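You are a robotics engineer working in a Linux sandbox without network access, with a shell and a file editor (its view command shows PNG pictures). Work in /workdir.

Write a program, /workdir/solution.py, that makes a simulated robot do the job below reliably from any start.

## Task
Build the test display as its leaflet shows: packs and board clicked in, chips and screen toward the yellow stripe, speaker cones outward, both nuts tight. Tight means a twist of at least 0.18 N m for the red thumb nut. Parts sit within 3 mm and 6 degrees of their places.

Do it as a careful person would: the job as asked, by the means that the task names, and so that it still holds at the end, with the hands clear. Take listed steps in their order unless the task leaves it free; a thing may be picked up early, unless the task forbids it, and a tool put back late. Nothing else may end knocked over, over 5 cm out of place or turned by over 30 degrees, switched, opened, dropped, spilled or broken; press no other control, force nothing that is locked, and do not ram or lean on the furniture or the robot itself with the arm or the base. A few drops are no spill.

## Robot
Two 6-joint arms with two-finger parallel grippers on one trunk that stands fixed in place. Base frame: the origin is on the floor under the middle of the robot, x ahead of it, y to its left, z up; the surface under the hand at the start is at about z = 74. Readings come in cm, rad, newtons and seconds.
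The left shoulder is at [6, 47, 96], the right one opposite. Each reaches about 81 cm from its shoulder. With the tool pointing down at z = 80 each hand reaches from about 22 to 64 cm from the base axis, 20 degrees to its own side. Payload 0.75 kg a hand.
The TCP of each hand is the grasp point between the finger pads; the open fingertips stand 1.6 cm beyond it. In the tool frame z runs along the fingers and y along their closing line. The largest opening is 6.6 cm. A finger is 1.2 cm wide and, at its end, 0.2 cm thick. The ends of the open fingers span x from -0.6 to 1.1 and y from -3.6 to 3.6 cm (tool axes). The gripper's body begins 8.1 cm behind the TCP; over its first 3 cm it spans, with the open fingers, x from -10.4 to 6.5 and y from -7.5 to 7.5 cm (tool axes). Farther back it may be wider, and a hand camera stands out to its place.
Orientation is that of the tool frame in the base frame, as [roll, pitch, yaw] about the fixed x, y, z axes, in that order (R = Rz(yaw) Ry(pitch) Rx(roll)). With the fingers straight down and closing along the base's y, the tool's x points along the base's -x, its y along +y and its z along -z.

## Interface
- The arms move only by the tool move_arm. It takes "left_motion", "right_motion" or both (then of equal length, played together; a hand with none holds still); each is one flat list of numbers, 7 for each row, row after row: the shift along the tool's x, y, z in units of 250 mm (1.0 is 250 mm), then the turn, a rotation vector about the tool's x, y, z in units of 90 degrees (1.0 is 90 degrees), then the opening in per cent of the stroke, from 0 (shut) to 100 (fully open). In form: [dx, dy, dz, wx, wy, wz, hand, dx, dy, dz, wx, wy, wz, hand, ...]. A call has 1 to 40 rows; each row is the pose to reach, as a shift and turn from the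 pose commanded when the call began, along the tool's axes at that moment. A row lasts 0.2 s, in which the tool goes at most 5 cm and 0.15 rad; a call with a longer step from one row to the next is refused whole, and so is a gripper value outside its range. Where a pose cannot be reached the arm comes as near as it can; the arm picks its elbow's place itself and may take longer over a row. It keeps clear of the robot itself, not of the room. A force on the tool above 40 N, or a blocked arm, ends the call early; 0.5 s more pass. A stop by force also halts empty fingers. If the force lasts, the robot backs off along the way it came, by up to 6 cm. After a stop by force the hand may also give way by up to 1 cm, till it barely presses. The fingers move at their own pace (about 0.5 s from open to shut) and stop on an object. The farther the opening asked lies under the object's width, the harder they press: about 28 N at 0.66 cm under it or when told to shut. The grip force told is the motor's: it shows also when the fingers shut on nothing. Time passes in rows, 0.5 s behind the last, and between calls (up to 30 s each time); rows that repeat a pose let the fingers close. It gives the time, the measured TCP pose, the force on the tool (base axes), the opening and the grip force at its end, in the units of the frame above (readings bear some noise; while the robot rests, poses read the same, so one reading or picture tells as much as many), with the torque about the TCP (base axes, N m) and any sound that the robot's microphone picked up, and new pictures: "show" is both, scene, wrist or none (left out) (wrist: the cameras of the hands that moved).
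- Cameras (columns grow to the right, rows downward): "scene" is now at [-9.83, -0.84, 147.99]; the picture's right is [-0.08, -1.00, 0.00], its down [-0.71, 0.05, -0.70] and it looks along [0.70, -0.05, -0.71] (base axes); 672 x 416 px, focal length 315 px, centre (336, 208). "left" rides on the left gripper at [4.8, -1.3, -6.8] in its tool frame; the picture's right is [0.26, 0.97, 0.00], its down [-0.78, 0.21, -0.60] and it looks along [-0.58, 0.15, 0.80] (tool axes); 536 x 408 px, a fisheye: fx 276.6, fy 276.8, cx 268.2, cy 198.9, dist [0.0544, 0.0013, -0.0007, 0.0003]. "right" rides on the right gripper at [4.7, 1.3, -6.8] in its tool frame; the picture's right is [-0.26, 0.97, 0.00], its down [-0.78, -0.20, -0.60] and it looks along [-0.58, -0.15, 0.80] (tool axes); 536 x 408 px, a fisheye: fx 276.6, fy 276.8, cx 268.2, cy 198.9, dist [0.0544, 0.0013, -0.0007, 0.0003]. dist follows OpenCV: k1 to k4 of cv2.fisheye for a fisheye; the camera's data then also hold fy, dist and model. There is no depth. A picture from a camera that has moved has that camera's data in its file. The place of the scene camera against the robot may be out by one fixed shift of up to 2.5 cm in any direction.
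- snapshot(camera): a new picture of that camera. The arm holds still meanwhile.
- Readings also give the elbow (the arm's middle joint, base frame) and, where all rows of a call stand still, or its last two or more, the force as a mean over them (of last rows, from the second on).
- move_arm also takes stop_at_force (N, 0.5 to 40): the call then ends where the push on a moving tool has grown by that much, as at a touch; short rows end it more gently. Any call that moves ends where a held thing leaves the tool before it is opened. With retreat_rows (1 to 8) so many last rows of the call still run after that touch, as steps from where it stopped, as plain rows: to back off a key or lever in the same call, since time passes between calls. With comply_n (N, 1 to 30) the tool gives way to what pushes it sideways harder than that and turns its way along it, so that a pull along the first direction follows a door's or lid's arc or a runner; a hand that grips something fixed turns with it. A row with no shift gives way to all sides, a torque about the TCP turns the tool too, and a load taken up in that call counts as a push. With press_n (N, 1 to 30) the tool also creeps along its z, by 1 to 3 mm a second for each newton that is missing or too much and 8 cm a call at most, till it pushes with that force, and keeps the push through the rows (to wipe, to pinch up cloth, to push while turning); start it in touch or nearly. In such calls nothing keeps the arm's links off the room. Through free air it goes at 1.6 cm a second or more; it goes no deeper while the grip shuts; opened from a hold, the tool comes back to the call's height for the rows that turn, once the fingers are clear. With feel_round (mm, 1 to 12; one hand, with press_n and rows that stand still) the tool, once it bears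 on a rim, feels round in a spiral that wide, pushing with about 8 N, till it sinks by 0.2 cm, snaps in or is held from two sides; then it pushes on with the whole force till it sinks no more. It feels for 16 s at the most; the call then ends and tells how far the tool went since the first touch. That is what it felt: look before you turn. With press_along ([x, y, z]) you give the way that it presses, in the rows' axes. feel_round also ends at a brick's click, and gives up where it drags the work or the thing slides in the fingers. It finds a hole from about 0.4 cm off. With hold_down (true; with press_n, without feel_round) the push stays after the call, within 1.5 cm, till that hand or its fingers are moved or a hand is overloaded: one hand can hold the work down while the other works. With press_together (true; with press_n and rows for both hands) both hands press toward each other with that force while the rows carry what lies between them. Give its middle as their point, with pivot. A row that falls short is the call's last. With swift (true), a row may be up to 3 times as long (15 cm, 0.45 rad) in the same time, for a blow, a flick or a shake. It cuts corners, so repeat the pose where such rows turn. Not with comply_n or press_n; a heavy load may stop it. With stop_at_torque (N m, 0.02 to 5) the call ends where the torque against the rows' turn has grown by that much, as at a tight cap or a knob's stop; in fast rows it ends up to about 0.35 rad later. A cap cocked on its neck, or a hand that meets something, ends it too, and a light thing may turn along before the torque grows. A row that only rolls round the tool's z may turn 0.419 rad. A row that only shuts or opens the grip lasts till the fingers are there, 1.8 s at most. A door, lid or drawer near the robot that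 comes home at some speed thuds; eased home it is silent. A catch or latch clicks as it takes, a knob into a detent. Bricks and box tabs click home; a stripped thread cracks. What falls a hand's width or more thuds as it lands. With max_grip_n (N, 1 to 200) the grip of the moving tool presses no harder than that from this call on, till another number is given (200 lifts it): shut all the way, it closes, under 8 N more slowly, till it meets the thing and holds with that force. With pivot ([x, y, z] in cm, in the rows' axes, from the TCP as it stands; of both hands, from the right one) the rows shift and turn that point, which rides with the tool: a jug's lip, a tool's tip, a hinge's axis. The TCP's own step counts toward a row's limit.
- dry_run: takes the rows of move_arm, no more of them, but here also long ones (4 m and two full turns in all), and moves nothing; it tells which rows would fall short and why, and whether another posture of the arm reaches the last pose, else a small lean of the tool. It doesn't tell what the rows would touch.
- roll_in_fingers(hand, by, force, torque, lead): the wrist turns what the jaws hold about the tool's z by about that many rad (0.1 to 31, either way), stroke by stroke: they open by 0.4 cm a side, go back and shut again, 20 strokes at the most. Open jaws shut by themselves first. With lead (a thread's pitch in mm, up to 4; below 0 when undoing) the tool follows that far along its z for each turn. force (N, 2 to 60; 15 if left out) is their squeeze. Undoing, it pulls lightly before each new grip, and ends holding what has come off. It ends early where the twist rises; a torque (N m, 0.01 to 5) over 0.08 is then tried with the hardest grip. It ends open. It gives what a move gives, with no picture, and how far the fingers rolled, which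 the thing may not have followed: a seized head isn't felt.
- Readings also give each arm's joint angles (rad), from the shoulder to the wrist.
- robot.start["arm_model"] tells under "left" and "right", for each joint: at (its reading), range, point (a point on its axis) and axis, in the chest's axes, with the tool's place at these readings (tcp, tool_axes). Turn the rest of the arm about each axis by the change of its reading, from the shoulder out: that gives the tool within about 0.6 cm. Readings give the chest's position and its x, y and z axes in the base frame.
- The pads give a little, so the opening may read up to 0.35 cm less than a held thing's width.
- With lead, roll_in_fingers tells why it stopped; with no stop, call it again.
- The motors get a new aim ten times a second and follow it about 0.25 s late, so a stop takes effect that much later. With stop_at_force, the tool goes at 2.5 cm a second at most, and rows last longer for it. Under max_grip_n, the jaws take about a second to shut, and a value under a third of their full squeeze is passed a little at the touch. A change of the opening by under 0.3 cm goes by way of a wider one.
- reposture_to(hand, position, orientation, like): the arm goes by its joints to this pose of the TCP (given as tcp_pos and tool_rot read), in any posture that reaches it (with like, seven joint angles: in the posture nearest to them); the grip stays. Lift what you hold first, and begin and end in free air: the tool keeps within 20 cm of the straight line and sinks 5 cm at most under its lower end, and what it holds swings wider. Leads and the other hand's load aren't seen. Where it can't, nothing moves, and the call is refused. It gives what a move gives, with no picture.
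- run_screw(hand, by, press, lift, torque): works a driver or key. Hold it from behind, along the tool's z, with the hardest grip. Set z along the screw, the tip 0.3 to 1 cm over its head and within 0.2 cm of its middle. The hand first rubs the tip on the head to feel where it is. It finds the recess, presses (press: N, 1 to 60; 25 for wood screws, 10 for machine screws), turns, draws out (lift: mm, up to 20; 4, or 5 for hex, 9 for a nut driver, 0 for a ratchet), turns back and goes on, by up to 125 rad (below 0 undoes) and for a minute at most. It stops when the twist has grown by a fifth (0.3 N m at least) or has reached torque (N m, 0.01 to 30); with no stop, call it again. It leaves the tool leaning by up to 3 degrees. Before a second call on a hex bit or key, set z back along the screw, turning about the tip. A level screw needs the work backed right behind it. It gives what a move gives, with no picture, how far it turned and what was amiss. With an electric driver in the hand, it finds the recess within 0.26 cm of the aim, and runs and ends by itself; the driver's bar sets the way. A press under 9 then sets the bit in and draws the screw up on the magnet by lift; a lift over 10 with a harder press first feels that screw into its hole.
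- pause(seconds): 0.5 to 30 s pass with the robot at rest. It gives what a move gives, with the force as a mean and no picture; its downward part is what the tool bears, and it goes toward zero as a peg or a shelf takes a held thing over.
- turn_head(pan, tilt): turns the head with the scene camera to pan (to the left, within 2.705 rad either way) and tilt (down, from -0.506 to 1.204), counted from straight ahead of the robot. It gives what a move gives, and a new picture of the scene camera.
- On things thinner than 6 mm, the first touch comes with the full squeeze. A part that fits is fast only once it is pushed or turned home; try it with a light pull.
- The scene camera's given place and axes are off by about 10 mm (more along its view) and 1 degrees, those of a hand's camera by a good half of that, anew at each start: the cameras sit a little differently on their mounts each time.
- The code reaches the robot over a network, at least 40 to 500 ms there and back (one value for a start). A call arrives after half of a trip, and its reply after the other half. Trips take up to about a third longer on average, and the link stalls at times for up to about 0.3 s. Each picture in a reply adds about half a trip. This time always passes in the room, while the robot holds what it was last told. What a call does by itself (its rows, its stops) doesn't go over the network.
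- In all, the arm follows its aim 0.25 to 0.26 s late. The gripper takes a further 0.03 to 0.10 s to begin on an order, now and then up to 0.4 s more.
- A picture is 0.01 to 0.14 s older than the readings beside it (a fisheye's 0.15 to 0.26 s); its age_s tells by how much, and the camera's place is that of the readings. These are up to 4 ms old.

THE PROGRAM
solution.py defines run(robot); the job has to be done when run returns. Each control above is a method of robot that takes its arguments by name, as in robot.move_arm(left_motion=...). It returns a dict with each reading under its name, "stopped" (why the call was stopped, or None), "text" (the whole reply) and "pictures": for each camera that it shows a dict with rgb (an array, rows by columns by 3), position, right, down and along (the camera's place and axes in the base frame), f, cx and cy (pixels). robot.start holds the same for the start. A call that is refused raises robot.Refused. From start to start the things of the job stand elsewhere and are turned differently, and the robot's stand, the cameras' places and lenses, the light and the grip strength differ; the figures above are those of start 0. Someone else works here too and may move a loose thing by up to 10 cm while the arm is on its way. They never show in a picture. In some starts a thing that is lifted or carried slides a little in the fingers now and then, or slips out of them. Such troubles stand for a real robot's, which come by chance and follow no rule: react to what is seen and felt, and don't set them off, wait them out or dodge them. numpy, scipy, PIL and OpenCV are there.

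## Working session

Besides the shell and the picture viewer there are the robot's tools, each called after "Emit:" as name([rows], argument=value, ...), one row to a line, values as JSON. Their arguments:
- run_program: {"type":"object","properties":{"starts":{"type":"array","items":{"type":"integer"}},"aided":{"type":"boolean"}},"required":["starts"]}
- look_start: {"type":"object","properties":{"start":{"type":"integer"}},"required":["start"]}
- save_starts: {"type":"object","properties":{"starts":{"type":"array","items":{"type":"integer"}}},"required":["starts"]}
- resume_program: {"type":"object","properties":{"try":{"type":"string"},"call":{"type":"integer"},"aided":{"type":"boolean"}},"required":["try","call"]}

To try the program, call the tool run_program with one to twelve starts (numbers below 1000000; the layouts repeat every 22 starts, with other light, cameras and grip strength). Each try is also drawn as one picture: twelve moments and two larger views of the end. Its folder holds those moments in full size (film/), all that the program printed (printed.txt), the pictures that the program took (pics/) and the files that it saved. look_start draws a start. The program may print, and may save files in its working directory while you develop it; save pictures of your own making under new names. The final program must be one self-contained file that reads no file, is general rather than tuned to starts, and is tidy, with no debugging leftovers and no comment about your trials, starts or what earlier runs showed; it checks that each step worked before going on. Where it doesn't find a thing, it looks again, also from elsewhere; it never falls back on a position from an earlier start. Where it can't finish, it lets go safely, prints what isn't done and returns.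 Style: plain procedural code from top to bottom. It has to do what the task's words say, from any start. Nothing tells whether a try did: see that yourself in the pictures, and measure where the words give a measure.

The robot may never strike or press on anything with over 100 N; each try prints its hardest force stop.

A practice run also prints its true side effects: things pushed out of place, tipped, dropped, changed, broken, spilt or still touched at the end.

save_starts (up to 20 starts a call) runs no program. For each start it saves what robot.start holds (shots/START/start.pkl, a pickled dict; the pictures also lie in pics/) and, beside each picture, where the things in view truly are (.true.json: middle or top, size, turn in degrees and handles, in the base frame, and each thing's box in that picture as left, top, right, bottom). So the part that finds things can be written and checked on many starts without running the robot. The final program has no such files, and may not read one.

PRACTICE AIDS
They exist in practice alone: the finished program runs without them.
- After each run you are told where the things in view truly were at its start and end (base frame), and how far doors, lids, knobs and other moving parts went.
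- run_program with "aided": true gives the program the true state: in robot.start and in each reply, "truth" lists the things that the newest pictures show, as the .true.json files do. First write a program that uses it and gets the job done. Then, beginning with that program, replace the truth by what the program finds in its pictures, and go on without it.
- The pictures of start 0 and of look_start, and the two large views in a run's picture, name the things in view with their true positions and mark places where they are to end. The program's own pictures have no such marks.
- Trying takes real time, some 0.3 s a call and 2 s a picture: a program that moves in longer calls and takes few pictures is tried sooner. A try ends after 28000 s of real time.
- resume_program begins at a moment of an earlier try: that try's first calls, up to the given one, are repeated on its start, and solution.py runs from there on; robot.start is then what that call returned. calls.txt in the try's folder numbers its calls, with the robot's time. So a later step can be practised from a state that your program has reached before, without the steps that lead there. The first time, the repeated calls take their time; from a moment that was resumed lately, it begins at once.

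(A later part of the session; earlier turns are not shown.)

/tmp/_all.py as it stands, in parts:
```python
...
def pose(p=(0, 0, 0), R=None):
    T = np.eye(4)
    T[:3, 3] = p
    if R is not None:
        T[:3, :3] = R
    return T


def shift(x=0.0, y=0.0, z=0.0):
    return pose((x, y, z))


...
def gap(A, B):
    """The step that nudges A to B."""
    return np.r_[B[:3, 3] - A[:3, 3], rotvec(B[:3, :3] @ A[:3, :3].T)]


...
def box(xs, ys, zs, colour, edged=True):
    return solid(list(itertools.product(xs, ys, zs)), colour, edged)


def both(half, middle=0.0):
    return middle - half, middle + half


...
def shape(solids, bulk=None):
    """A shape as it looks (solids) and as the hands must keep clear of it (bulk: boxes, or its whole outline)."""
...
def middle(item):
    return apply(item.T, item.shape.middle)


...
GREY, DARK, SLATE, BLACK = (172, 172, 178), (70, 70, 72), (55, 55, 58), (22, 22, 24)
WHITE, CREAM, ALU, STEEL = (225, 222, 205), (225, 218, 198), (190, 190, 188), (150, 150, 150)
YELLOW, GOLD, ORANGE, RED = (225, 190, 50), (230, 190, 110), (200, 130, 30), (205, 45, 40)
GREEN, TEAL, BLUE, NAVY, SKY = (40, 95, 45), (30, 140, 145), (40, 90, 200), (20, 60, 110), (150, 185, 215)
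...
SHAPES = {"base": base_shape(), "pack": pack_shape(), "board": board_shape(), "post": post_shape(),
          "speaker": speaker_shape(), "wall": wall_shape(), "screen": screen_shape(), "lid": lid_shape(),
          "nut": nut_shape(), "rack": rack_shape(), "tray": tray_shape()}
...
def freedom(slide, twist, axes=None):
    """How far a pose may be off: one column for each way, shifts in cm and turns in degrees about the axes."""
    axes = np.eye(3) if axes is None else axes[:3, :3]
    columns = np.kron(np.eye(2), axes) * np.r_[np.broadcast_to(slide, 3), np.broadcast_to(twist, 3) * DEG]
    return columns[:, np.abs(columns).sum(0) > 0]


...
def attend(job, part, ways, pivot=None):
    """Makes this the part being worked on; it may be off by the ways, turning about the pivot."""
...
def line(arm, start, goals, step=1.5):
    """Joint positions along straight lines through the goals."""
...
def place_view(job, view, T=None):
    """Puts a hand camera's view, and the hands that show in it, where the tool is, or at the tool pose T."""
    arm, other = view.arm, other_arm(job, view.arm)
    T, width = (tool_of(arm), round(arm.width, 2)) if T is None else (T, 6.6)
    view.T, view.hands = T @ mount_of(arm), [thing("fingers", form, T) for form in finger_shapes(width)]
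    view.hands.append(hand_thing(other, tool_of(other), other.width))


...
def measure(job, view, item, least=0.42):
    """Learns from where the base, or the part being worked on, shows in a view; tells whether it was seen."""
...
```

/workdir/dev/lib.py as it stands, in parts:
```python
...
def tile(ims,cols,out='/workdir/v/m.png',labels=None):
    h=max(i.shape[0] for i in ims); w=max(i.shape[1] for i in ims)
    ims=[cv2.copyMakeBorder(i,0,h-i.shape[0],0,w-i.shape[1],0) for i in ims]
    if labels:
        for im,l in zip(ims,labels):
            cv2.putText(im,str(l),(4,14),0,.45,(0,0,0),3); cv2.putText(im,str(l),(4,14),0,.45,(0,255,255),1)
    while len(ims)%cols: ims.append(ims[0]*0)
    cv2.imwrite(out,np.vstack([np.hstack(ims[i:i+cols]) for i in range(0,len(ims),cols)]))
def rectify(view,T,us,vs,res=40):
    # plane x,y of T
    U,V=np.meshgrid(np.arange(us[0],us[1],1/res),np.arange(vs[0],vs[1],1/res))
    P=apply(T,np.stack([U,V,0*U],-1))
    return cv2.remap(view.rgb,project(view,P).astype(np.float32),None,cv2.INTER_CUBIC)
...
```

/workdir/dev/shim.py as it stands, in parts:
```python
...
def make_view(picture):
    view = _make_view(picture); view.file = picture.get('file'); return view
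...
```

View /workdir/v/m.png

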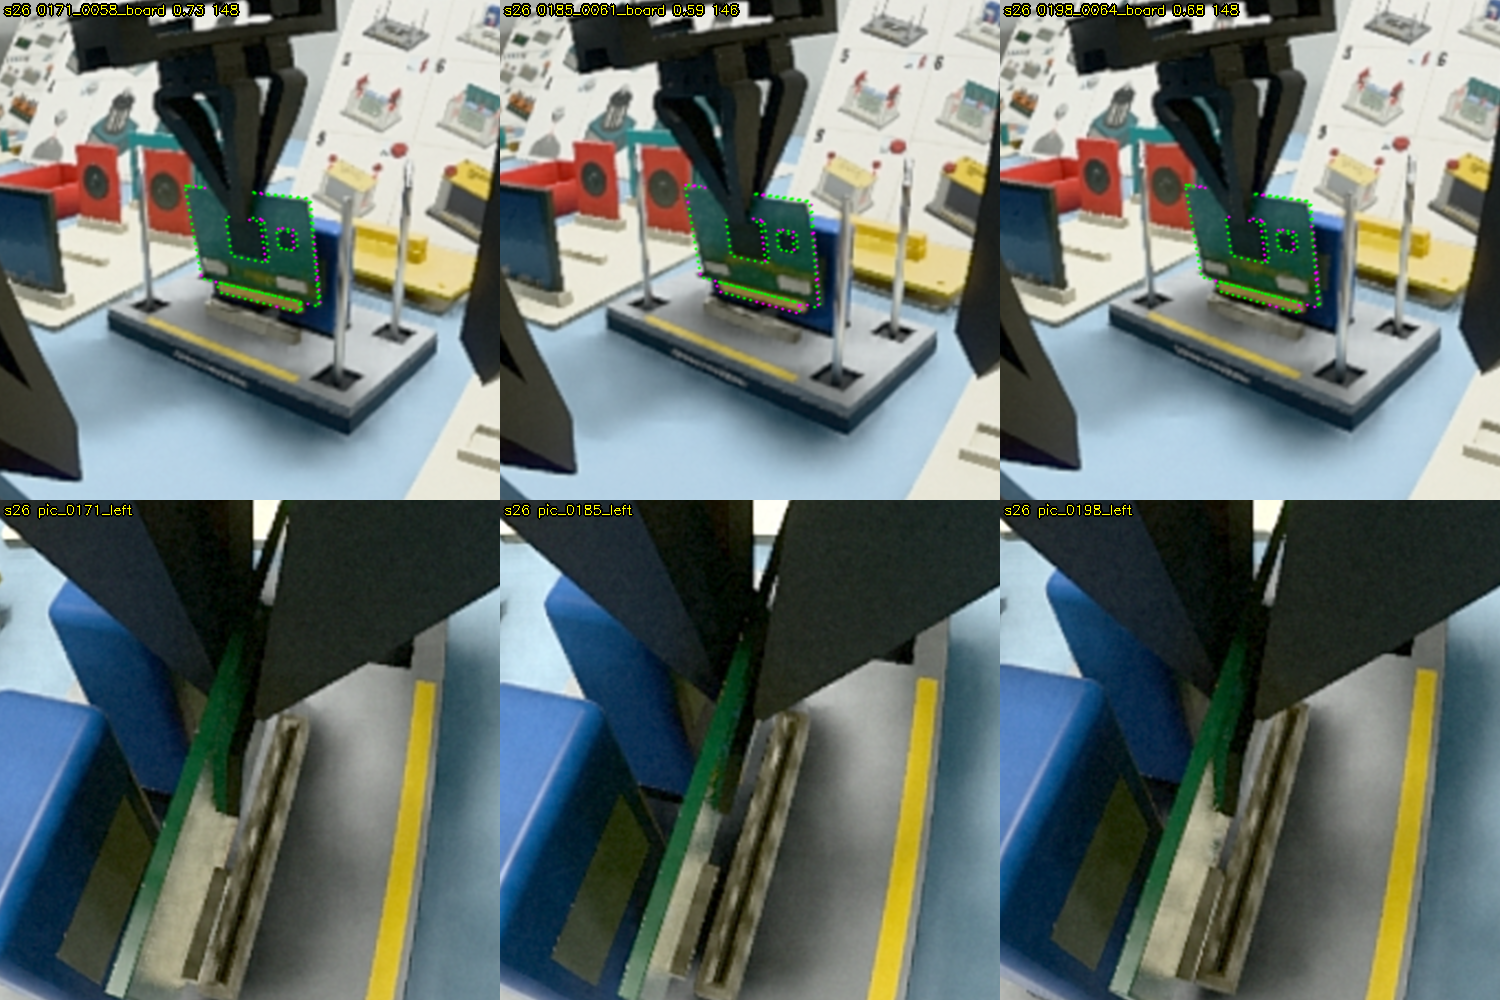

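```bash
cd /workdir; cat dev/t25.py | head -40; for r in 33 36 35; do awk '/MOVE screen/{f=1} /CHECKPOINT screen/{f=0} f' runs/013_start$r/trace.txt | grep -v settle | cut -c1-150; done
```

```text
exec(open('/workdir/dev/lib.py').read())
for s in range(22):
    st,tr=shot(s); print(s,[(x['name'][:4],round(x['yaw']+90)) for x in tr if x['name'] in('screen panel','driver board','speaker plate','back wall','panel rack')])
333 682s MOVE screen screen left 14 True
336 694s measure screen left 0.68 215 [1.91 1.31 0.55 -0.04 0.05 -0.31] 
338 697s measure screen left 0.38 207 [0.55 0.25 -0.16 -0.02 0.04 -0.01] 
341 702s gripped 0.45 [0.27 -1.05 0.15 -0.02 0.19 -0.01]
342 704s lifted 0.45
347 714s measure base right 0.70 624 [-0.09 -0.31 1.22 -0.04 -0.07 -0.02] 
347 714s measure base left 0.61 615 [0.46 0.77 0.23 -0.13 -0.25 -0.14] 
347 714s measure screen right 0.44 257 [0.73 0.97 2.03 -0.50 -0.30 -0.14] 
347 714s hover 0 [-0.18 -0.16 1.39] grip [0.14 0.10 -2.35 -0.07 -0.37 0.02]
347 714s hovering [-1.40 -1.62 6.35] [-2.29 -8.80 -0.26] 0.45
348 716s touched [-0.63 -3.07 -1.85] [-2.45 -8.78 0.35] 0.45
349 719s drawn [0.64 -2.01 -2.70] [-2.26 -8.73 0.77] 0.45
350 722s redrawn [0.87 1.87 -4.83] [-1.47 -8.55 0.27] 0.45
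351 725s upright [1.68 0.49 -7.76] [0.16 0.41 0.30] 0.45
352 728s sunk [-0.29 0.94 -13.7] [0.29 0.17 -0.12] 0.45
353 730s slid [0.56 0.19 38.5] [0.17 0.11 0.13] 0.45
354 732s slid [0.40 0.51 10.2] [0.17 0.11 0.09] 0.45
355 735s slid [1.14 -0.76 3.29] [-0.23 -0.11 0.05] 0.45
356 738s slid [1.00 -0.70 3.26] [-0.11 0.00 0.03] 0.45
357 741s slid [1.18 -0.49 3.20] [-0.01 -0.22 0.08] 0.45
357 741s ATTEMPT screen 0 False
361 747s measure base right 0.67 659 [-0.86 -0.10 0.21 -0.02 0.05 -0.07] 
361 747s measure base left 0.65 582 [0.95 0.31 0.32 -0.21 -0.28 -0.19] 
361 747s measure screen right 0.47 260 [1.39 -0.61 -1.08 0.00 -0.36 0.07] 
361 747s hover 0 [-0.95 -0.01 0.71] grip [-0.56 0.08 0.74 -0.06 -0.02 0.02]
365 752s hovering [-1.01 -0.86 5.72] [-1.98 -9.03 0.33] 0.45
366 754s touched [-2.79 -3.96 0.70] [-2.59 -9.17 -0.29] 0.45
367 757s drawn [-0.45 -3.81 -0.21] [-2.40 -8.90 -0.14] 0.45
368 759s redrawn [1.62 0.37 -3.08] [-1.65 -8.28 0.23] 0.45
369 762s upright [1.68 -1.44 -5.39] [0.00 0.17 0.30] 0.45
370 765s sunk [0.66 0.14 -14.8] [0.20 0.26 -0.04] 0.45
371 768s slid [0.74 -1.71 40.4] [-0.28 -0.18 0.18] 0.45
372 770s slid [0.61 -1.61 15.4] [-0.28 -0.19 0.10] 0.45
373 772s slid [0.87 -1.73 2.69] [-0.31 0.03 -0.10] 0.45
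373 772s ATTEMPT screen 1 True
376 776s measure base right 0.76 466 [-0.44 0.19 0.76 0.01 -0.04 0.18] 
376 776s measure screen right 0.53 185 [0.45 -1.98 -0.55 0.34 0.79 0.57] 
377 776s measure base left 0.56 1180 [-1.19 0.01 0.31 0.02 0.49 0.08] 
377 776s measure screen left 0.24 159 [0.39 0.22 -0.49 -0.46 0.53 -1.32] UNSEEN
377 776s RELEASED True [0.46 -1.80 -0.27 -0.03 0.41 -0.35] base [36.8 -4.65] -0.53
375 744s MOVE screen screen left 0 True
378 756s measure screen left 0.76 214 [-0.33 0.41 0.65 0.12 0.55 -0.12] 
380 758s measure screen left 0.37 241 [0.42 -0.03 0.06 -0.13 0.02 -0.29] 
384 764s gripped 0.46 [0.50 0.16 0.94 -0.08 -0.18 -0.02]
385 766s lifted 0.46
390 777s measure base right 0.66 663 [0.26 0.56 0.23 0.04 0.04 -0.04] 
390 777s measure base left 0.66 628 [0.22 0.74 0.86 0.21 0.10 -0.11] 
390 777s measure screen right 0.45 223 [1.43 1.74 1.77 -1.11 -0.59 -0.59] 
390 777s hover 0 [-0.74 1.70 1.54] grip [1.28 0.20 -2.21 -0.15 -0.93 0.05]
392 780s hovering [-2.02 -1.66 4.02] [-2.27 -9.15 -0.00] 0.46
393 782s touched [-1.55 -2.24 -1.43] [-2.04 -9.03 0.11] 0.46
394 784s drawn [1.69 -1.36 -1.72] [-1.75 -8.85 0.84] 0.46
395 787s redrawn [1.70 0.83 -4.18] [-1.25 -8.63 0.40] 0.46
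396 790s upright [1.81 1.01 -5.83] [-0.03 0.25 0.48] 0.46
397 793s sunk [-1.31 0.21 -11.1] [0.05 -0.00 0.10] 0.46
398 795s slid [1.21 0.66 41.9] [0.06 -0.05 0.16] 0.46
399 798s slid [0.61 1.15 16.9] [0.24 0.21 0.11] 0.46
400 800s slid [0.60 1.00 2.73] [0.20 0.25 0.27] 0.46
401 803s slid [0.80 1.02 2.75] [0.22 0.21 -0.13] 0.46
402 806s slid [0.71 0.82 2.74] [0.22 0.21 -0.19] 0.46
402 806s ATTEMPT screen 0 False
406 812s measure base right 0.65 702 [0.09 0.13 -0.43 -0.03 0.11 -0.01] 
406 812s measure base left 0.65 639 [0.54 0.32 0.85 0.09 -0.00 -0.07] 
406 812s measure screen right 0.46 223 [1.62 -1.03 -0.53 -1.14 -0.55 -0.51] 
406 812s hover 0 [-0.19 -1.58 1.05] grip [-1.23 0.16 0.06 -0.12 -1.05 0.05]
409 816s hovering [-1.76 -2.61 5.11] [-2.26 -9.02 -0.05] 0.46
410 818s touched [-1.83 -2.69 -1.46] [-1.97 -8.91 0.28] 0.46
411 820s drawn [0.77 -0.23 -2.53] [-1.45 -8.76 0.83] 0.46
412 823s upright [-1.27 1.61 -1.48] [-0.19 -0.04 0.79] 0.46
413 826s sunk [-4.65 2.60 -3.07] [-0.27 -0.23 0.48] 0.48
413 826s ATTEMPT screen 1 False
417 829s measure base right 0.64 693 [0.25 -0.39 -0.17 -0.01 0.09 0.02] 
417 829s measure base left 0.59 712 [0.37 0.24 0.32 0.11 0.00 0.12] 
417 829s measure screen right 0.46 228 [0.89 -5.79 0.70 -5.74 -0.37 -1.01] 
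417 829s hover 0 [0.84 -5.00 -4.48] grip [-5.66 0.10 -0.97 -0.07 -5.34 0.01]
420 831s measure base right 0.65 675 [-0.10 -0.03 -0.04 0.00 0.09 -0.03] 
420 831s measure base left 0.62 691 [-0.05 -0.30 -0.15 0.08 0.07 0.22] 
420 831s measure screen right 0.49 219 [1.10 -0.11 -1.03 0.01 -0.34 -0.22] 
420 831s hover 1 [0.44 -0.73 -1.47] grip [-0.24 0.08 0.50 -0.07 -0.00 0.03]
421 833s hovering [-2.19 -2.19 3.55] [-2.50 -9.20 -0.24] 0.46
422 835s touched [-2.15 -0.79 -0.55] [-1.80 -9.22 0.46] 0.46
423 838s drawn [1.23 0.30 -0.77] [-1.41 -8.83 0.78] 0.46
424 840s upright [1.14 1.66 -6.37] [0.20 0.31 0.49] 0.46
425 844s sunk [-1.19 1.20 -10.3] [0.23 0.18 -0.07] 0.46
426 846s slid [0.62 1.62 43.5] [0.47 0.35 -0.01] 0.46
427 848s slid [0.21 1.38 17.0] [0.25 0.23 -0.02] 0.46
428 850s slid [0.03 1.76 2.49] [0.45 0.27 0.04] 0.46
428 850s ATTEMPT screen 2 True
431 854s measure base right 0.73 505 [-0.62 0.07 0.71 -0.01 -0.06 0.14] 
431 854s measure screen right 0.60 149 [5.21 -2.09 -0.14 0.24 -3.58 0.34] 
432 854s measure base left 0.52 1232 [-0.79 -0.56 0.74 -0.26 0.49 -0.25] 
432 854s measure screen left 0.45 120 [0.24 0.17 -0.26 -0.28 0.24 -0.75] 
432 854s RELEASED True [1.97 -1.57 -0.25 -0.41 -1.65 -1.16] base [36.1 6.49] 0.65
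424 912s MOVE screen screen left 7 True
427 924s measure screen left 0.66 226 [-0.44 0.20 1.40 0.20 0.35 -0.01] 
429 927s measure screen left 0.37 220 [0.30 -0.16 0.33 -0.04 -0.00 0.16] 
433 933s gripped 0.48 [0.18 -0.35 0.20 -0.05 0.11 -0.08]
434 934s lifted 0.48
439 944s measure base right 0.71 610 [1.02 0.47 0.49 0.03 -0.04 -0.01] 
439 944s measure base left 0.56 675 [1.33 0.55 -0.60 -0.12 -0.17 -0.31] 
439 944s measure screen right 0.51 266 [1.40 0.63 1.32 0.20 -0.45 -0.07] 
439 944s hover 0 [-2.64 1.71 -0.36] grip [0.10 0.15 -1.81 -0.11 0.28 0.03]
443 950s hovering [-1.41 -1.77 3.61] [-1.38 -9.26 -0.17] 0.48
444 952s touched [-2.15 -4.09 0.69] [-2.58 -9.26 -0.06] 0.48
445 955s drawn [2.50 -1.52 -0.70] [-1.88 -8.74 0.38] 0.48
446 958s redrawn [3.30 -1.11 -0.45] [-1.88 -8.56 0.35] 0.48
447 960s upright [2.48 -0.96 -0.20] [-0.62 0.28 0.49] 0.48
448 964s sunk [0.39 -4.66 -4.20] [-1.17 -0.30 0.25] 0.48
448 964s ATTEMPT screen 0 False
453 967s measure base right 0.67 657 [-0.03 -0.01 -0.64 -0.08 0.12 0.13] 
453 967s measure base left 0.53 697 [1.18 0.08 -0.30 -0.27 -0.26 -0.63] 
453 967s measure screen right 0.54 253 [1.29 7.17 -0.66 6.07 -0.28 0.87] 
453 967s hover 0 [-1.72 3.69 9.90] grip [6.73 0.11 -0.93 -0.08 5.83 0.04]
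457 971s measure base right 0.67 622 [-0.21 -0.28 -0.18 -0.06 0.06 0.14] 
457 971s measure base left 0.50 705 [0.24 0.28 0.35 -0.20 -0.19 -0.17] 
457 971s measure screen right 0.52 261 [1.28 0.33 -0.29 0.01 -0.56 0.14] 
457 971s hover 1 [-0.63 -0.16 -0.95] grip [0.14 0.12 -0.11 -0.10 0.07 0.01]
457 971s hovering [-1.33 -1.70 3.97] [-1.72 -9.01 0.23] 0.48
458 973s touched [-0.77 -2.27 -0.69] [-2.09 -8.98 -0.09] 0.48
459 976s drawn [2.32 0.84 -4.44] [-1.56 -8.22 0.10] 0.48
460 979s upright [2.39 0.99 -6.01] [-0.04 0.54 0.25] 0.48
461 982s sunk [0.12 0.40 -11.8] [-0.02 0.07 -0.17] 0.48
462 984s slid [0.78 -0.35 43.2] [-0.11 -0.07 -0.02] 0.48
463 986s slid [0.72 -0.44 17.7] [-0.09 0.04 -0.09] 0.48
464 989s slid [0.74 0.18 2.43] [0.12 0.14 -0.08] 0.48
464 989s ATTEMPT screen 1 True
467 992s measure base right 0.76 467 [0.08 0.34 0.19 -0.01 -0.00 0.42] 
467 992s measure screen right 0.65 162 [7.43 1.50 0.79 -0.56 -6.04 -0.91] 
468 992s measure base left 0.47 1241 [-0.85 0.87 1.46 0.02 0.17 -0.09] 
468 992s measure screen left 0.34 116 [1.28 0.00 -1.06 -0.15 0.73 -0.50] UNSEEN
468 992s RELEASED True [1.54 1.05 1.06 -0.22 -4.19 -0.64] base [36.6 -4.32] 0.77
```

```bash
cd /workdir; cat > dev/t26.py <<'E'
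exec(open('/workdir/dev/lib.py').read())
import sys
def load(run,call,name):
    f=sorted(glob.glob(f'/workdir/runs/{run}/fits/{call:04d}_*{name}*.pkl'))[-1]; d=pickle.load(open(f,'rb'))
    v=make_view(pickle.load(open(d['pic'],'rb'))); v.T=d['T']; return v,d
ims=[];lab=[]
def face(v,T,x,l):
    P=T@pose((x,0,0),np.array([[0,0,1],[-1,0,0],[0,-1,0]]))
    im=rectify(v,P,(-7.5,7.5),(-9,1),45); im=(255*(np.clip(im,0,255)/255)**.55).astype(np.uint8)[...,::-1].copy()
    for y in (-6.25,6.25,-5.56,5.56):
        for k in range(0,450,30): cv2.line(im,(int((y+7.5)*45),k),(int((y+7.5)*45),k+6),(0,255,255),1)
    for z in (0,7.9,.55,7.36):
        for k in range(0,675,40): cv2.line(im,(k,int((9-z)*45)),(k+6,int((9-z)*45)),(0,255,255),1)
    ims.append(im); lab.append(l)
for run,c in (('013_start33',336),('013_start36',378)):
    v,d=load(run,c,'screen'); face(v,d['wanted'][0][1],-.26,f'{run} {c}')
for run,c in (('013_start33',376),('013_start36',431),('013_start35',467)):
    v,d=load(run,c,'base'); face(v,d['wanted'][0][1]@shift(-3,0,1.7),-.26,f'{run} {c}')
v,d=load('013_start33',347,'screen'); face(v,d['wanted'][0][1],-.26,'held')
tile(ims,2,labels=lab)
E
python3 dev/t26.py
```

```text
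(no output)
```

View /workdir/v/m.png

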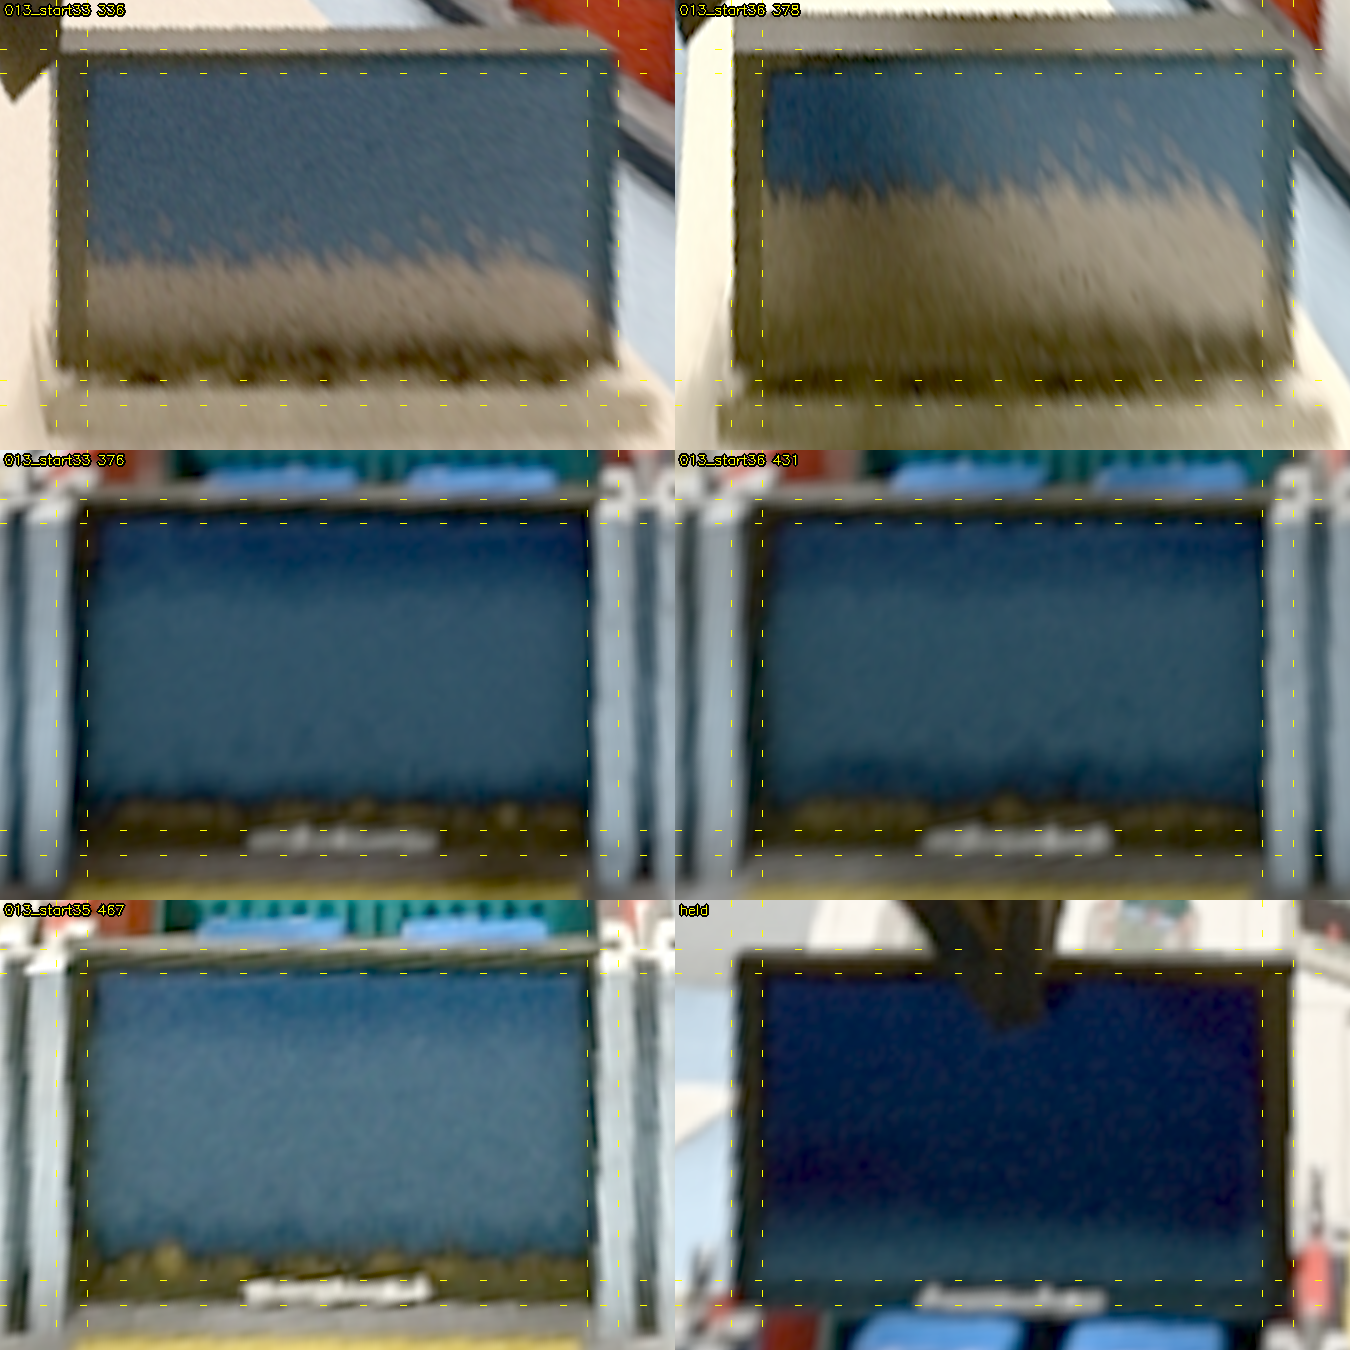

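```bash
cd /workdir; cat > dev/redo.py <<'E'
exec(open('/workdir/dev/lib.py').read())
import sys,re
def show(*a): pass
LOG=[]
def trace(*a): LOG.append(a)
def job_at(run,call):
    job,_=pickle.load(open(f'/workdir/runs/{run}/fits/job_{call:04d}.pkl','rb'))
    for t in job.things: t.shape=SHAPES[t.name]
    return job
def view_at(job,run,call):
    f=glob.glob(f'/workdir/runs/{run}/fits/pic_{call:04d}_*')[0]; v=make_view(pickle.load(open(f,'rb')))
    v.arm=job.arms[f.split('_')[-1][:-4]]; place_view(job,v); return v
def lines(run): return open(f'/workdir/runs/{run}/trace.txt').read().splitlines()
E
cat > dev/t27.py <<'E'
exec(open('/workdir/dev/redo.py').read())
def model(top=7.55,bot=.6,logo=True,cap=None,x=.26):
    s=[box(both(x), both(6.25), (0, 7.9), SLATE), box((-x-.01, 0), both(5.56), (bot, top), NAVY), box((0, x+.01), both(5.63), (0.4, 7.56), CREAM), box((0, x+.02), both(1.46), (0.5, 2.57), ORANGE)]
    if logo: s.append(box((-x-.02,0),both(2.08),(.13,.52),GREY))
    if cap: s.append(box(both(x),both(6.25),(7.9,7.903),cap))
    return shape(s)
for label,kw in (('old',dict(top=7.36,bot=.55,logo=False)),('new',{}),('nologo',dict(logo=False)),('cap',dict(cap=(110,110,110))),('top7.6',dict(top=7.62,cap=(110,110,110)))):
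    SHAPES['screen']=model(**kw); print(label)
    for run in sorted(os.listdir('/workdir/runs')):
        if not run.startswith('013'): continue
        L=[l for l in lines(run) if 'measure screen' in l or 'RELEASED' in l]; c=[int(l.split()[0]) for l in L if 'screen' in l]
        if len(c)<3: continue
        out=[]
        for k in (0,1):
            job=job_at(run,c[k]); part=[t for t in job.things if t.name=='screen'][0]; v=view_at(job,run,c[k])
            if k==0: attend(job,part,freedom([.45,.45,.1],[.5,2,3],part.T),middle(part))
            else: attend(job,part,freedom([.1,.1,.1],.5),middle(part))
            LOG.clear(); measure(job,v,part,.3); out.append('%.2f %s'%(LOG[-1][3],LOG[-1][5][:3].round(1)))
        job=job_at(run,c[2]); arm=[a for a in job.arms.values() if a.held][0]; g=arm.grip
        w,o=view_at(job,run,c[2]-1),view_at(job,run,c[2]); measure(job,w,job.base); place_view(job,o); measure(job,o,job.base); place_view(job,w)
        measure(job,w,arm.held,.3); print(run,*out,'| held %.2f'%LOG[-1][3],LOG[-1][5].round(1),(gap(g,arm.grip)*[10,10,10,57,57,57]).round(1))
E
python3 dev/t27.py
```

```text
old
013_start22 0.73 [ 0.  -0.2  0.3] 0.39 [-0.   0.3  0.2] | held 0.46 [ 1.5  2.1  2.6 -0.9 -0.7 -0.5] [ 1.6  0.2 -3.1 -0.2 -0.8  0. ]
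013_start23 0.78 [-1.1  1.1  0.6] 0.37 [0.4 0.2 0.2] | held 0.44 [-0.1  0.3  3.9  0.3  0.1  0. ] [-0.4  0.1 -3.8 -0.   0.2  0. ]
013_start25 0.75 [ 1.1 -1.6 -0.1] 0.46 [ 0.9  0.2 -1.3] | held 0.36 [ 0.7 -0.6  0.5 -1.1 -0.4 -0. ] [-0.8  0.1 -0.2 -0.1 -1.   0. ]
013_start33 0.68 [1.9 1.3 0.6] 0.38 [ 0.6  0.4 -0. ] | held 0.44 [ 0.7  1.   2.  -0.5 -0.3 -0.1] [ 0.1  0.1 -2.4 -0.1 -0.4  0. ]
013_start35 0.66 [-0.4  0.2  1.4] 0.37 [ 0.3 -0.2  0.3] | held 0.51 [ 1.4  0.6  1.3  0.2 -0.5 -0.1] [ 0.1  0.1 -1.8 -0.1  0.3  0. ]
013_start36 0.76 [-0.3  0.4  0.6] 0.37 [0.4 0.2 0.3] | held 0.45 [ 1.4  1.7  1.8 -1.1 -0.6 -0.6] [ 1.3  0.2 -2.2 -0.1 -0.9  0.1]
013_start38 0.75 [ 1.1 -0.3 -0.7] 0.39 [ 0.6 -0.4 -0.2] | held 0.47 [ 1.2 -0.8  1.  -0.8 -0.8 -0.5] [-0.2 -0.2 -1.2  0.2  0.6 -0. ]
new
013_start22 0.75 [-2.4  0.8  0.5] 0.39 [-0.   0.4  0.2] | held 0.46 [ 0.8  0.7 -0.1 -2.3 -0.1 -0.5] [ 0.5  0.1 -0.2 -0.  -2.1  0. ]
013_start23 0.63 [-0.6  0.8  0.4] 0.37 [0.4 0.2 0.1] | held 0.46 [ 1.8  0.6 -1.   0.5 -0.6  0.1] [ 0.4  0.1  0.3 -0.1  0.5  0. ]
013_start25 0.65 [ 0.8 -1.4 -0.1] 0.39 [ 0.4  0.8 -0.9] | held 0.44 [ 0.9  0.4 -0.7  1.5 -0.1  0.2] [ 0.5  0.   0.1 -0.   1.4  0. ]
013_start33 0.67 [0.3 2.3 1.3] 0.37 [0.5 0.5 0.1] | held 0.47 [ 1.7  1.4 -1.6  0.6 -0.4 -0. ] [ 1.4  0.1  0.6 -0.1  0.7  0. ]
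013_start35 0.67 [-1.3  0.9  2.1] 0.37 [ 0.3 -0.1  0.3] | held 0.48 [ 1.1 -0.4 -1.3 -2.3 -0.2 -0.6] [-0.4  0.   1.  -0.  -2.   0. ]
013_start36 0.75 [-0.4  0.4  0.6] 0.36 [0.4 0.2 0.3] | held 0.45 [ 0.8  0.4 -0.3 -2.5 -0.  -0.7] [ 0.2  0.  -0.1 -0.  -2.2  0. ]
013_start38 0.65 [ 1.  -0.4 -0.7] 0.38 [ 0.6 -0.4 -0.2] | held 0.47 [-0.4  0.2 -0.9 -0.1  0.2  0.2] [ 0.4  0.1  0.9 -0.1  0.1  0. ]
nologo
013_start22 0.75 [-2.4  0.8  0.5] 0.39 [-0.   0.4  0.2] | held 0.44 [ 1.   2.3  3.2 -0.6 -0.4 -0.6] [ 1.9  0.2 -3.5 -0.1 -0.4  0.1]
013_start23 0.63 [-0.7  0.9  0.5] 0.37 [0.4 0.2 0.1] | held 0.43 [-0.4  0.4  3.8  0.2  0.1  0. ] [-0.3  0.  -3.7 -0.   0.2  0. ]
013_start25 0.65 [ 0.9 -1.4 -0.1] 0.40 [ 0.4  0.7 -1. ] | held 0.35 [-0.4  0.1  3.4  0.5  0.1  0. ] [-1.5  0.  -2.8 -0.   0.4  0. ]
013_start33 0.67 [0.3 2.3 1.3] 0.37 [0.5 0.5 0.1] | held 0.42 [ 0.   1.   2.5 -0.3  0.1 -0.2] [ 0.2  0.  -2.6 -0.  -0.1  0. ]
013_start35 0.67 [-1.4  0.9  2.1] 0.37 [ 0.3 -0.2  0.4] | held 0.47 [ 0.7  0.5  1.5  0.2 -0.1 -0.1] [ 0.   0.1 -1.8 -0.   0.2  0. ]
013_start36 0.75 [-0.4  0.4  0.6] 0.36 [0.4 0.2 0.3] | held 0.43 [ 0.8  2.1  2.1 -0.6 -0.3 -0.6] [ 1.7  0.1 -2.4 -0.1 -0.4  0.1]
013_start38 0.65 [ 1.  -0.4 -0.7] 0.38 [ 0.6 -0.4 -0.2] | held 0.41 [ 0.9 -0.1 -0.2  0.3 -0.2 -0.3] [-0.2 -0.1  0.1  0.1 -0.3  0. ]
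cap
013_start22 0.83 [-2.5  1.   0.7] 0.55 [6.2 0.4 0.1] | held 0.45 [ 0.2  2.1  2.1 -0.6  0.1 -0.6] [ 1.8  0.  -2.2 -0.  -0.4  0. ]
013_start23 0.77 [-0.7  0.9  0.5] 0.52 [6.5 0.2 0.1] | held 0.45 [-0.9  0.   2.4 -0.1  0.5 -0. ] [-0.3 -0.1 -2.2  0.1 -0.1 -0. ]
013_start25 0.79 [ 0.9 -1.5 -0.3] 0.42 [ 4.3 -0.6  1.6] | held 0.43 [-1.9 -0.   1.5  0.2  1.  -0.3] [-0.6 -0.2 -1.   0.1  0.1 -0. ]
013_start33 0.78 [1.6 1.4 0.5] 0.51 [ 7.4 -0.7  0.3] | held 0.45 [-1.   1.   2.1 -0.1  0.7 -0.3] [ 0.4 -0.1 -2.2  0.1 -0.  -0. ]
013_start35 0.75 [-1.2  0.9  2.1] 0.56 [7.1 0.1 0. ] | held 0.48 [-0.1  0.4  0.7  0.1  0.4 -0.3] [ 0.2 -0.  -0.8  0.   0.1  0. ]
013_start36 0.86 [-0.2  0.4  0.7] 0.55 [7.9 0.3 0.2] | held 0.46 [-0.2  1.7  1.6 -0.6  0.3 -0.6] [ 1.5 -0.  -1.8  0.  -0.5  0. ]
013_start38 0.78 [ 1.1 -0.4 -0.7] 0.42 [5.4 1.  1.1] | held 0.47 [-1.1  0.5 -0.3  0.1  0.6  0.3] [ 0.   0.2  0.5 -0.1 -0.1  0. ]
top7.6
013_start22 0.81 [-2.5  0.9  0.7] 0.56 [5.9 0.3 0.1] | held 0.42 [ 0.2  2.1  2.1 -0.6  0.2 -0.6] [ 1.8  0.  -2.2 -0.  -0.4  0. ]
013_start23 0.77 [-0.5  0.7  0.4] 0.53 [6.4 0.2 0.1] | held 0.42 [-1.1 -0.2  2.3 -0.1  0.6 -0.1] [-0.4 -0.1 -2.1  0.1 -0.1 -0. ]
013_start25 0.77 [ 1.1 -1.6 -0.4] 0.42 [ 4.5 -0.6  1.5] | held 0.41 [-2.  -0.1  1.5  0.2  1.1 -0.3] [-0.6 -0.2 -1.   0.1  0.1 -0. ]
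013_start33 0.78 [1.8 1.3 0.4] 0.53 [ 7.4 -0.7  0.4] | held 0.43 [-1.   1.   2.1 -0.1  0.7 -0.3] [ 0.4 -0.1 -2.2  0.1  0.  -0. ]
013_start35 0.76 [-1.3  0.9  2. ] 0.58 [ 7.3  0.1 -0. ] | held 0.45 [-0.2  0.4  0.7  0.1  0.4 -0.3] [ 0.2 -0.  -0.8  0.   0.1  0. ]
013_start36 0.85 [-0.2  0.4  0.7] 0.56 [7.6 0.1 0.4] | held 0.43 [-0.2  1.7  1.7 -0.7  0.3 -0.6] [ 1.5 -0.  -1.8  0.  -0.5  0. ]
013_start38 0.76 [ 1.2 -0.3 -0.8] 0.44 [5.6 1.  0.9] | held 0.44 [-1.2  0.5 -0.3 -0.   0.6  0.3] [ 0.1  0.2  0.5 -0.1 -0.1  0. ]
```

```bash
cd /workdir; python3 fv.py 013_start36 2 3.2 700 380_screen 390_screen 013_start22:p379 013_start23:p341; grep "measure screen" runs/013_start2[23]/trace.txt | head -30 | cut -c1-100 | grep -v UNSEEN | head -8
```

```text
4 tiles
runs/013_start22/trace.txt:377 786s measure screen left 0.73 206 [0.04 -0.20 0.26 -0.15 0.35 0.14] 
runs/013_start22/trace.txt:379 788s measure screen left 0.40 218 [0.16 0.21 0.09 -0.11 -0.13 -0.23] 
runs/013_start22/trace.txt:388 805s measure screen right 0.46 220 [1.54 2.08 2.64 -0.90 -0.73 -0.47]
runs/013_start22/trace.txt:399 824s measure screen right 0.44 226 [0.63 -3.50 0.50 -3.08 -0.12 -0.70
runs/013_start22/trace.txt:416 861s measure screen right 0.47 225 [1.52 0.11 -1.35 -0.52 -0.54 -0.28
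runs/013_start22/trace.txt:424 875s measure screen right 0.46 231 [-0.00 -5.92 2.01 -5.54 0.08 -1.00
runs/013_start22/trace.txt:428 878s measure screen right 0.43 224 [0.47 -3.48 -0.05 -2.74 -0.00 -0.7
runs/013_start22/trace.txt:441 898s measure screen right 0.45 230 [0.13 -11.8 1.59 -11.2 0.08 -1.88]
```

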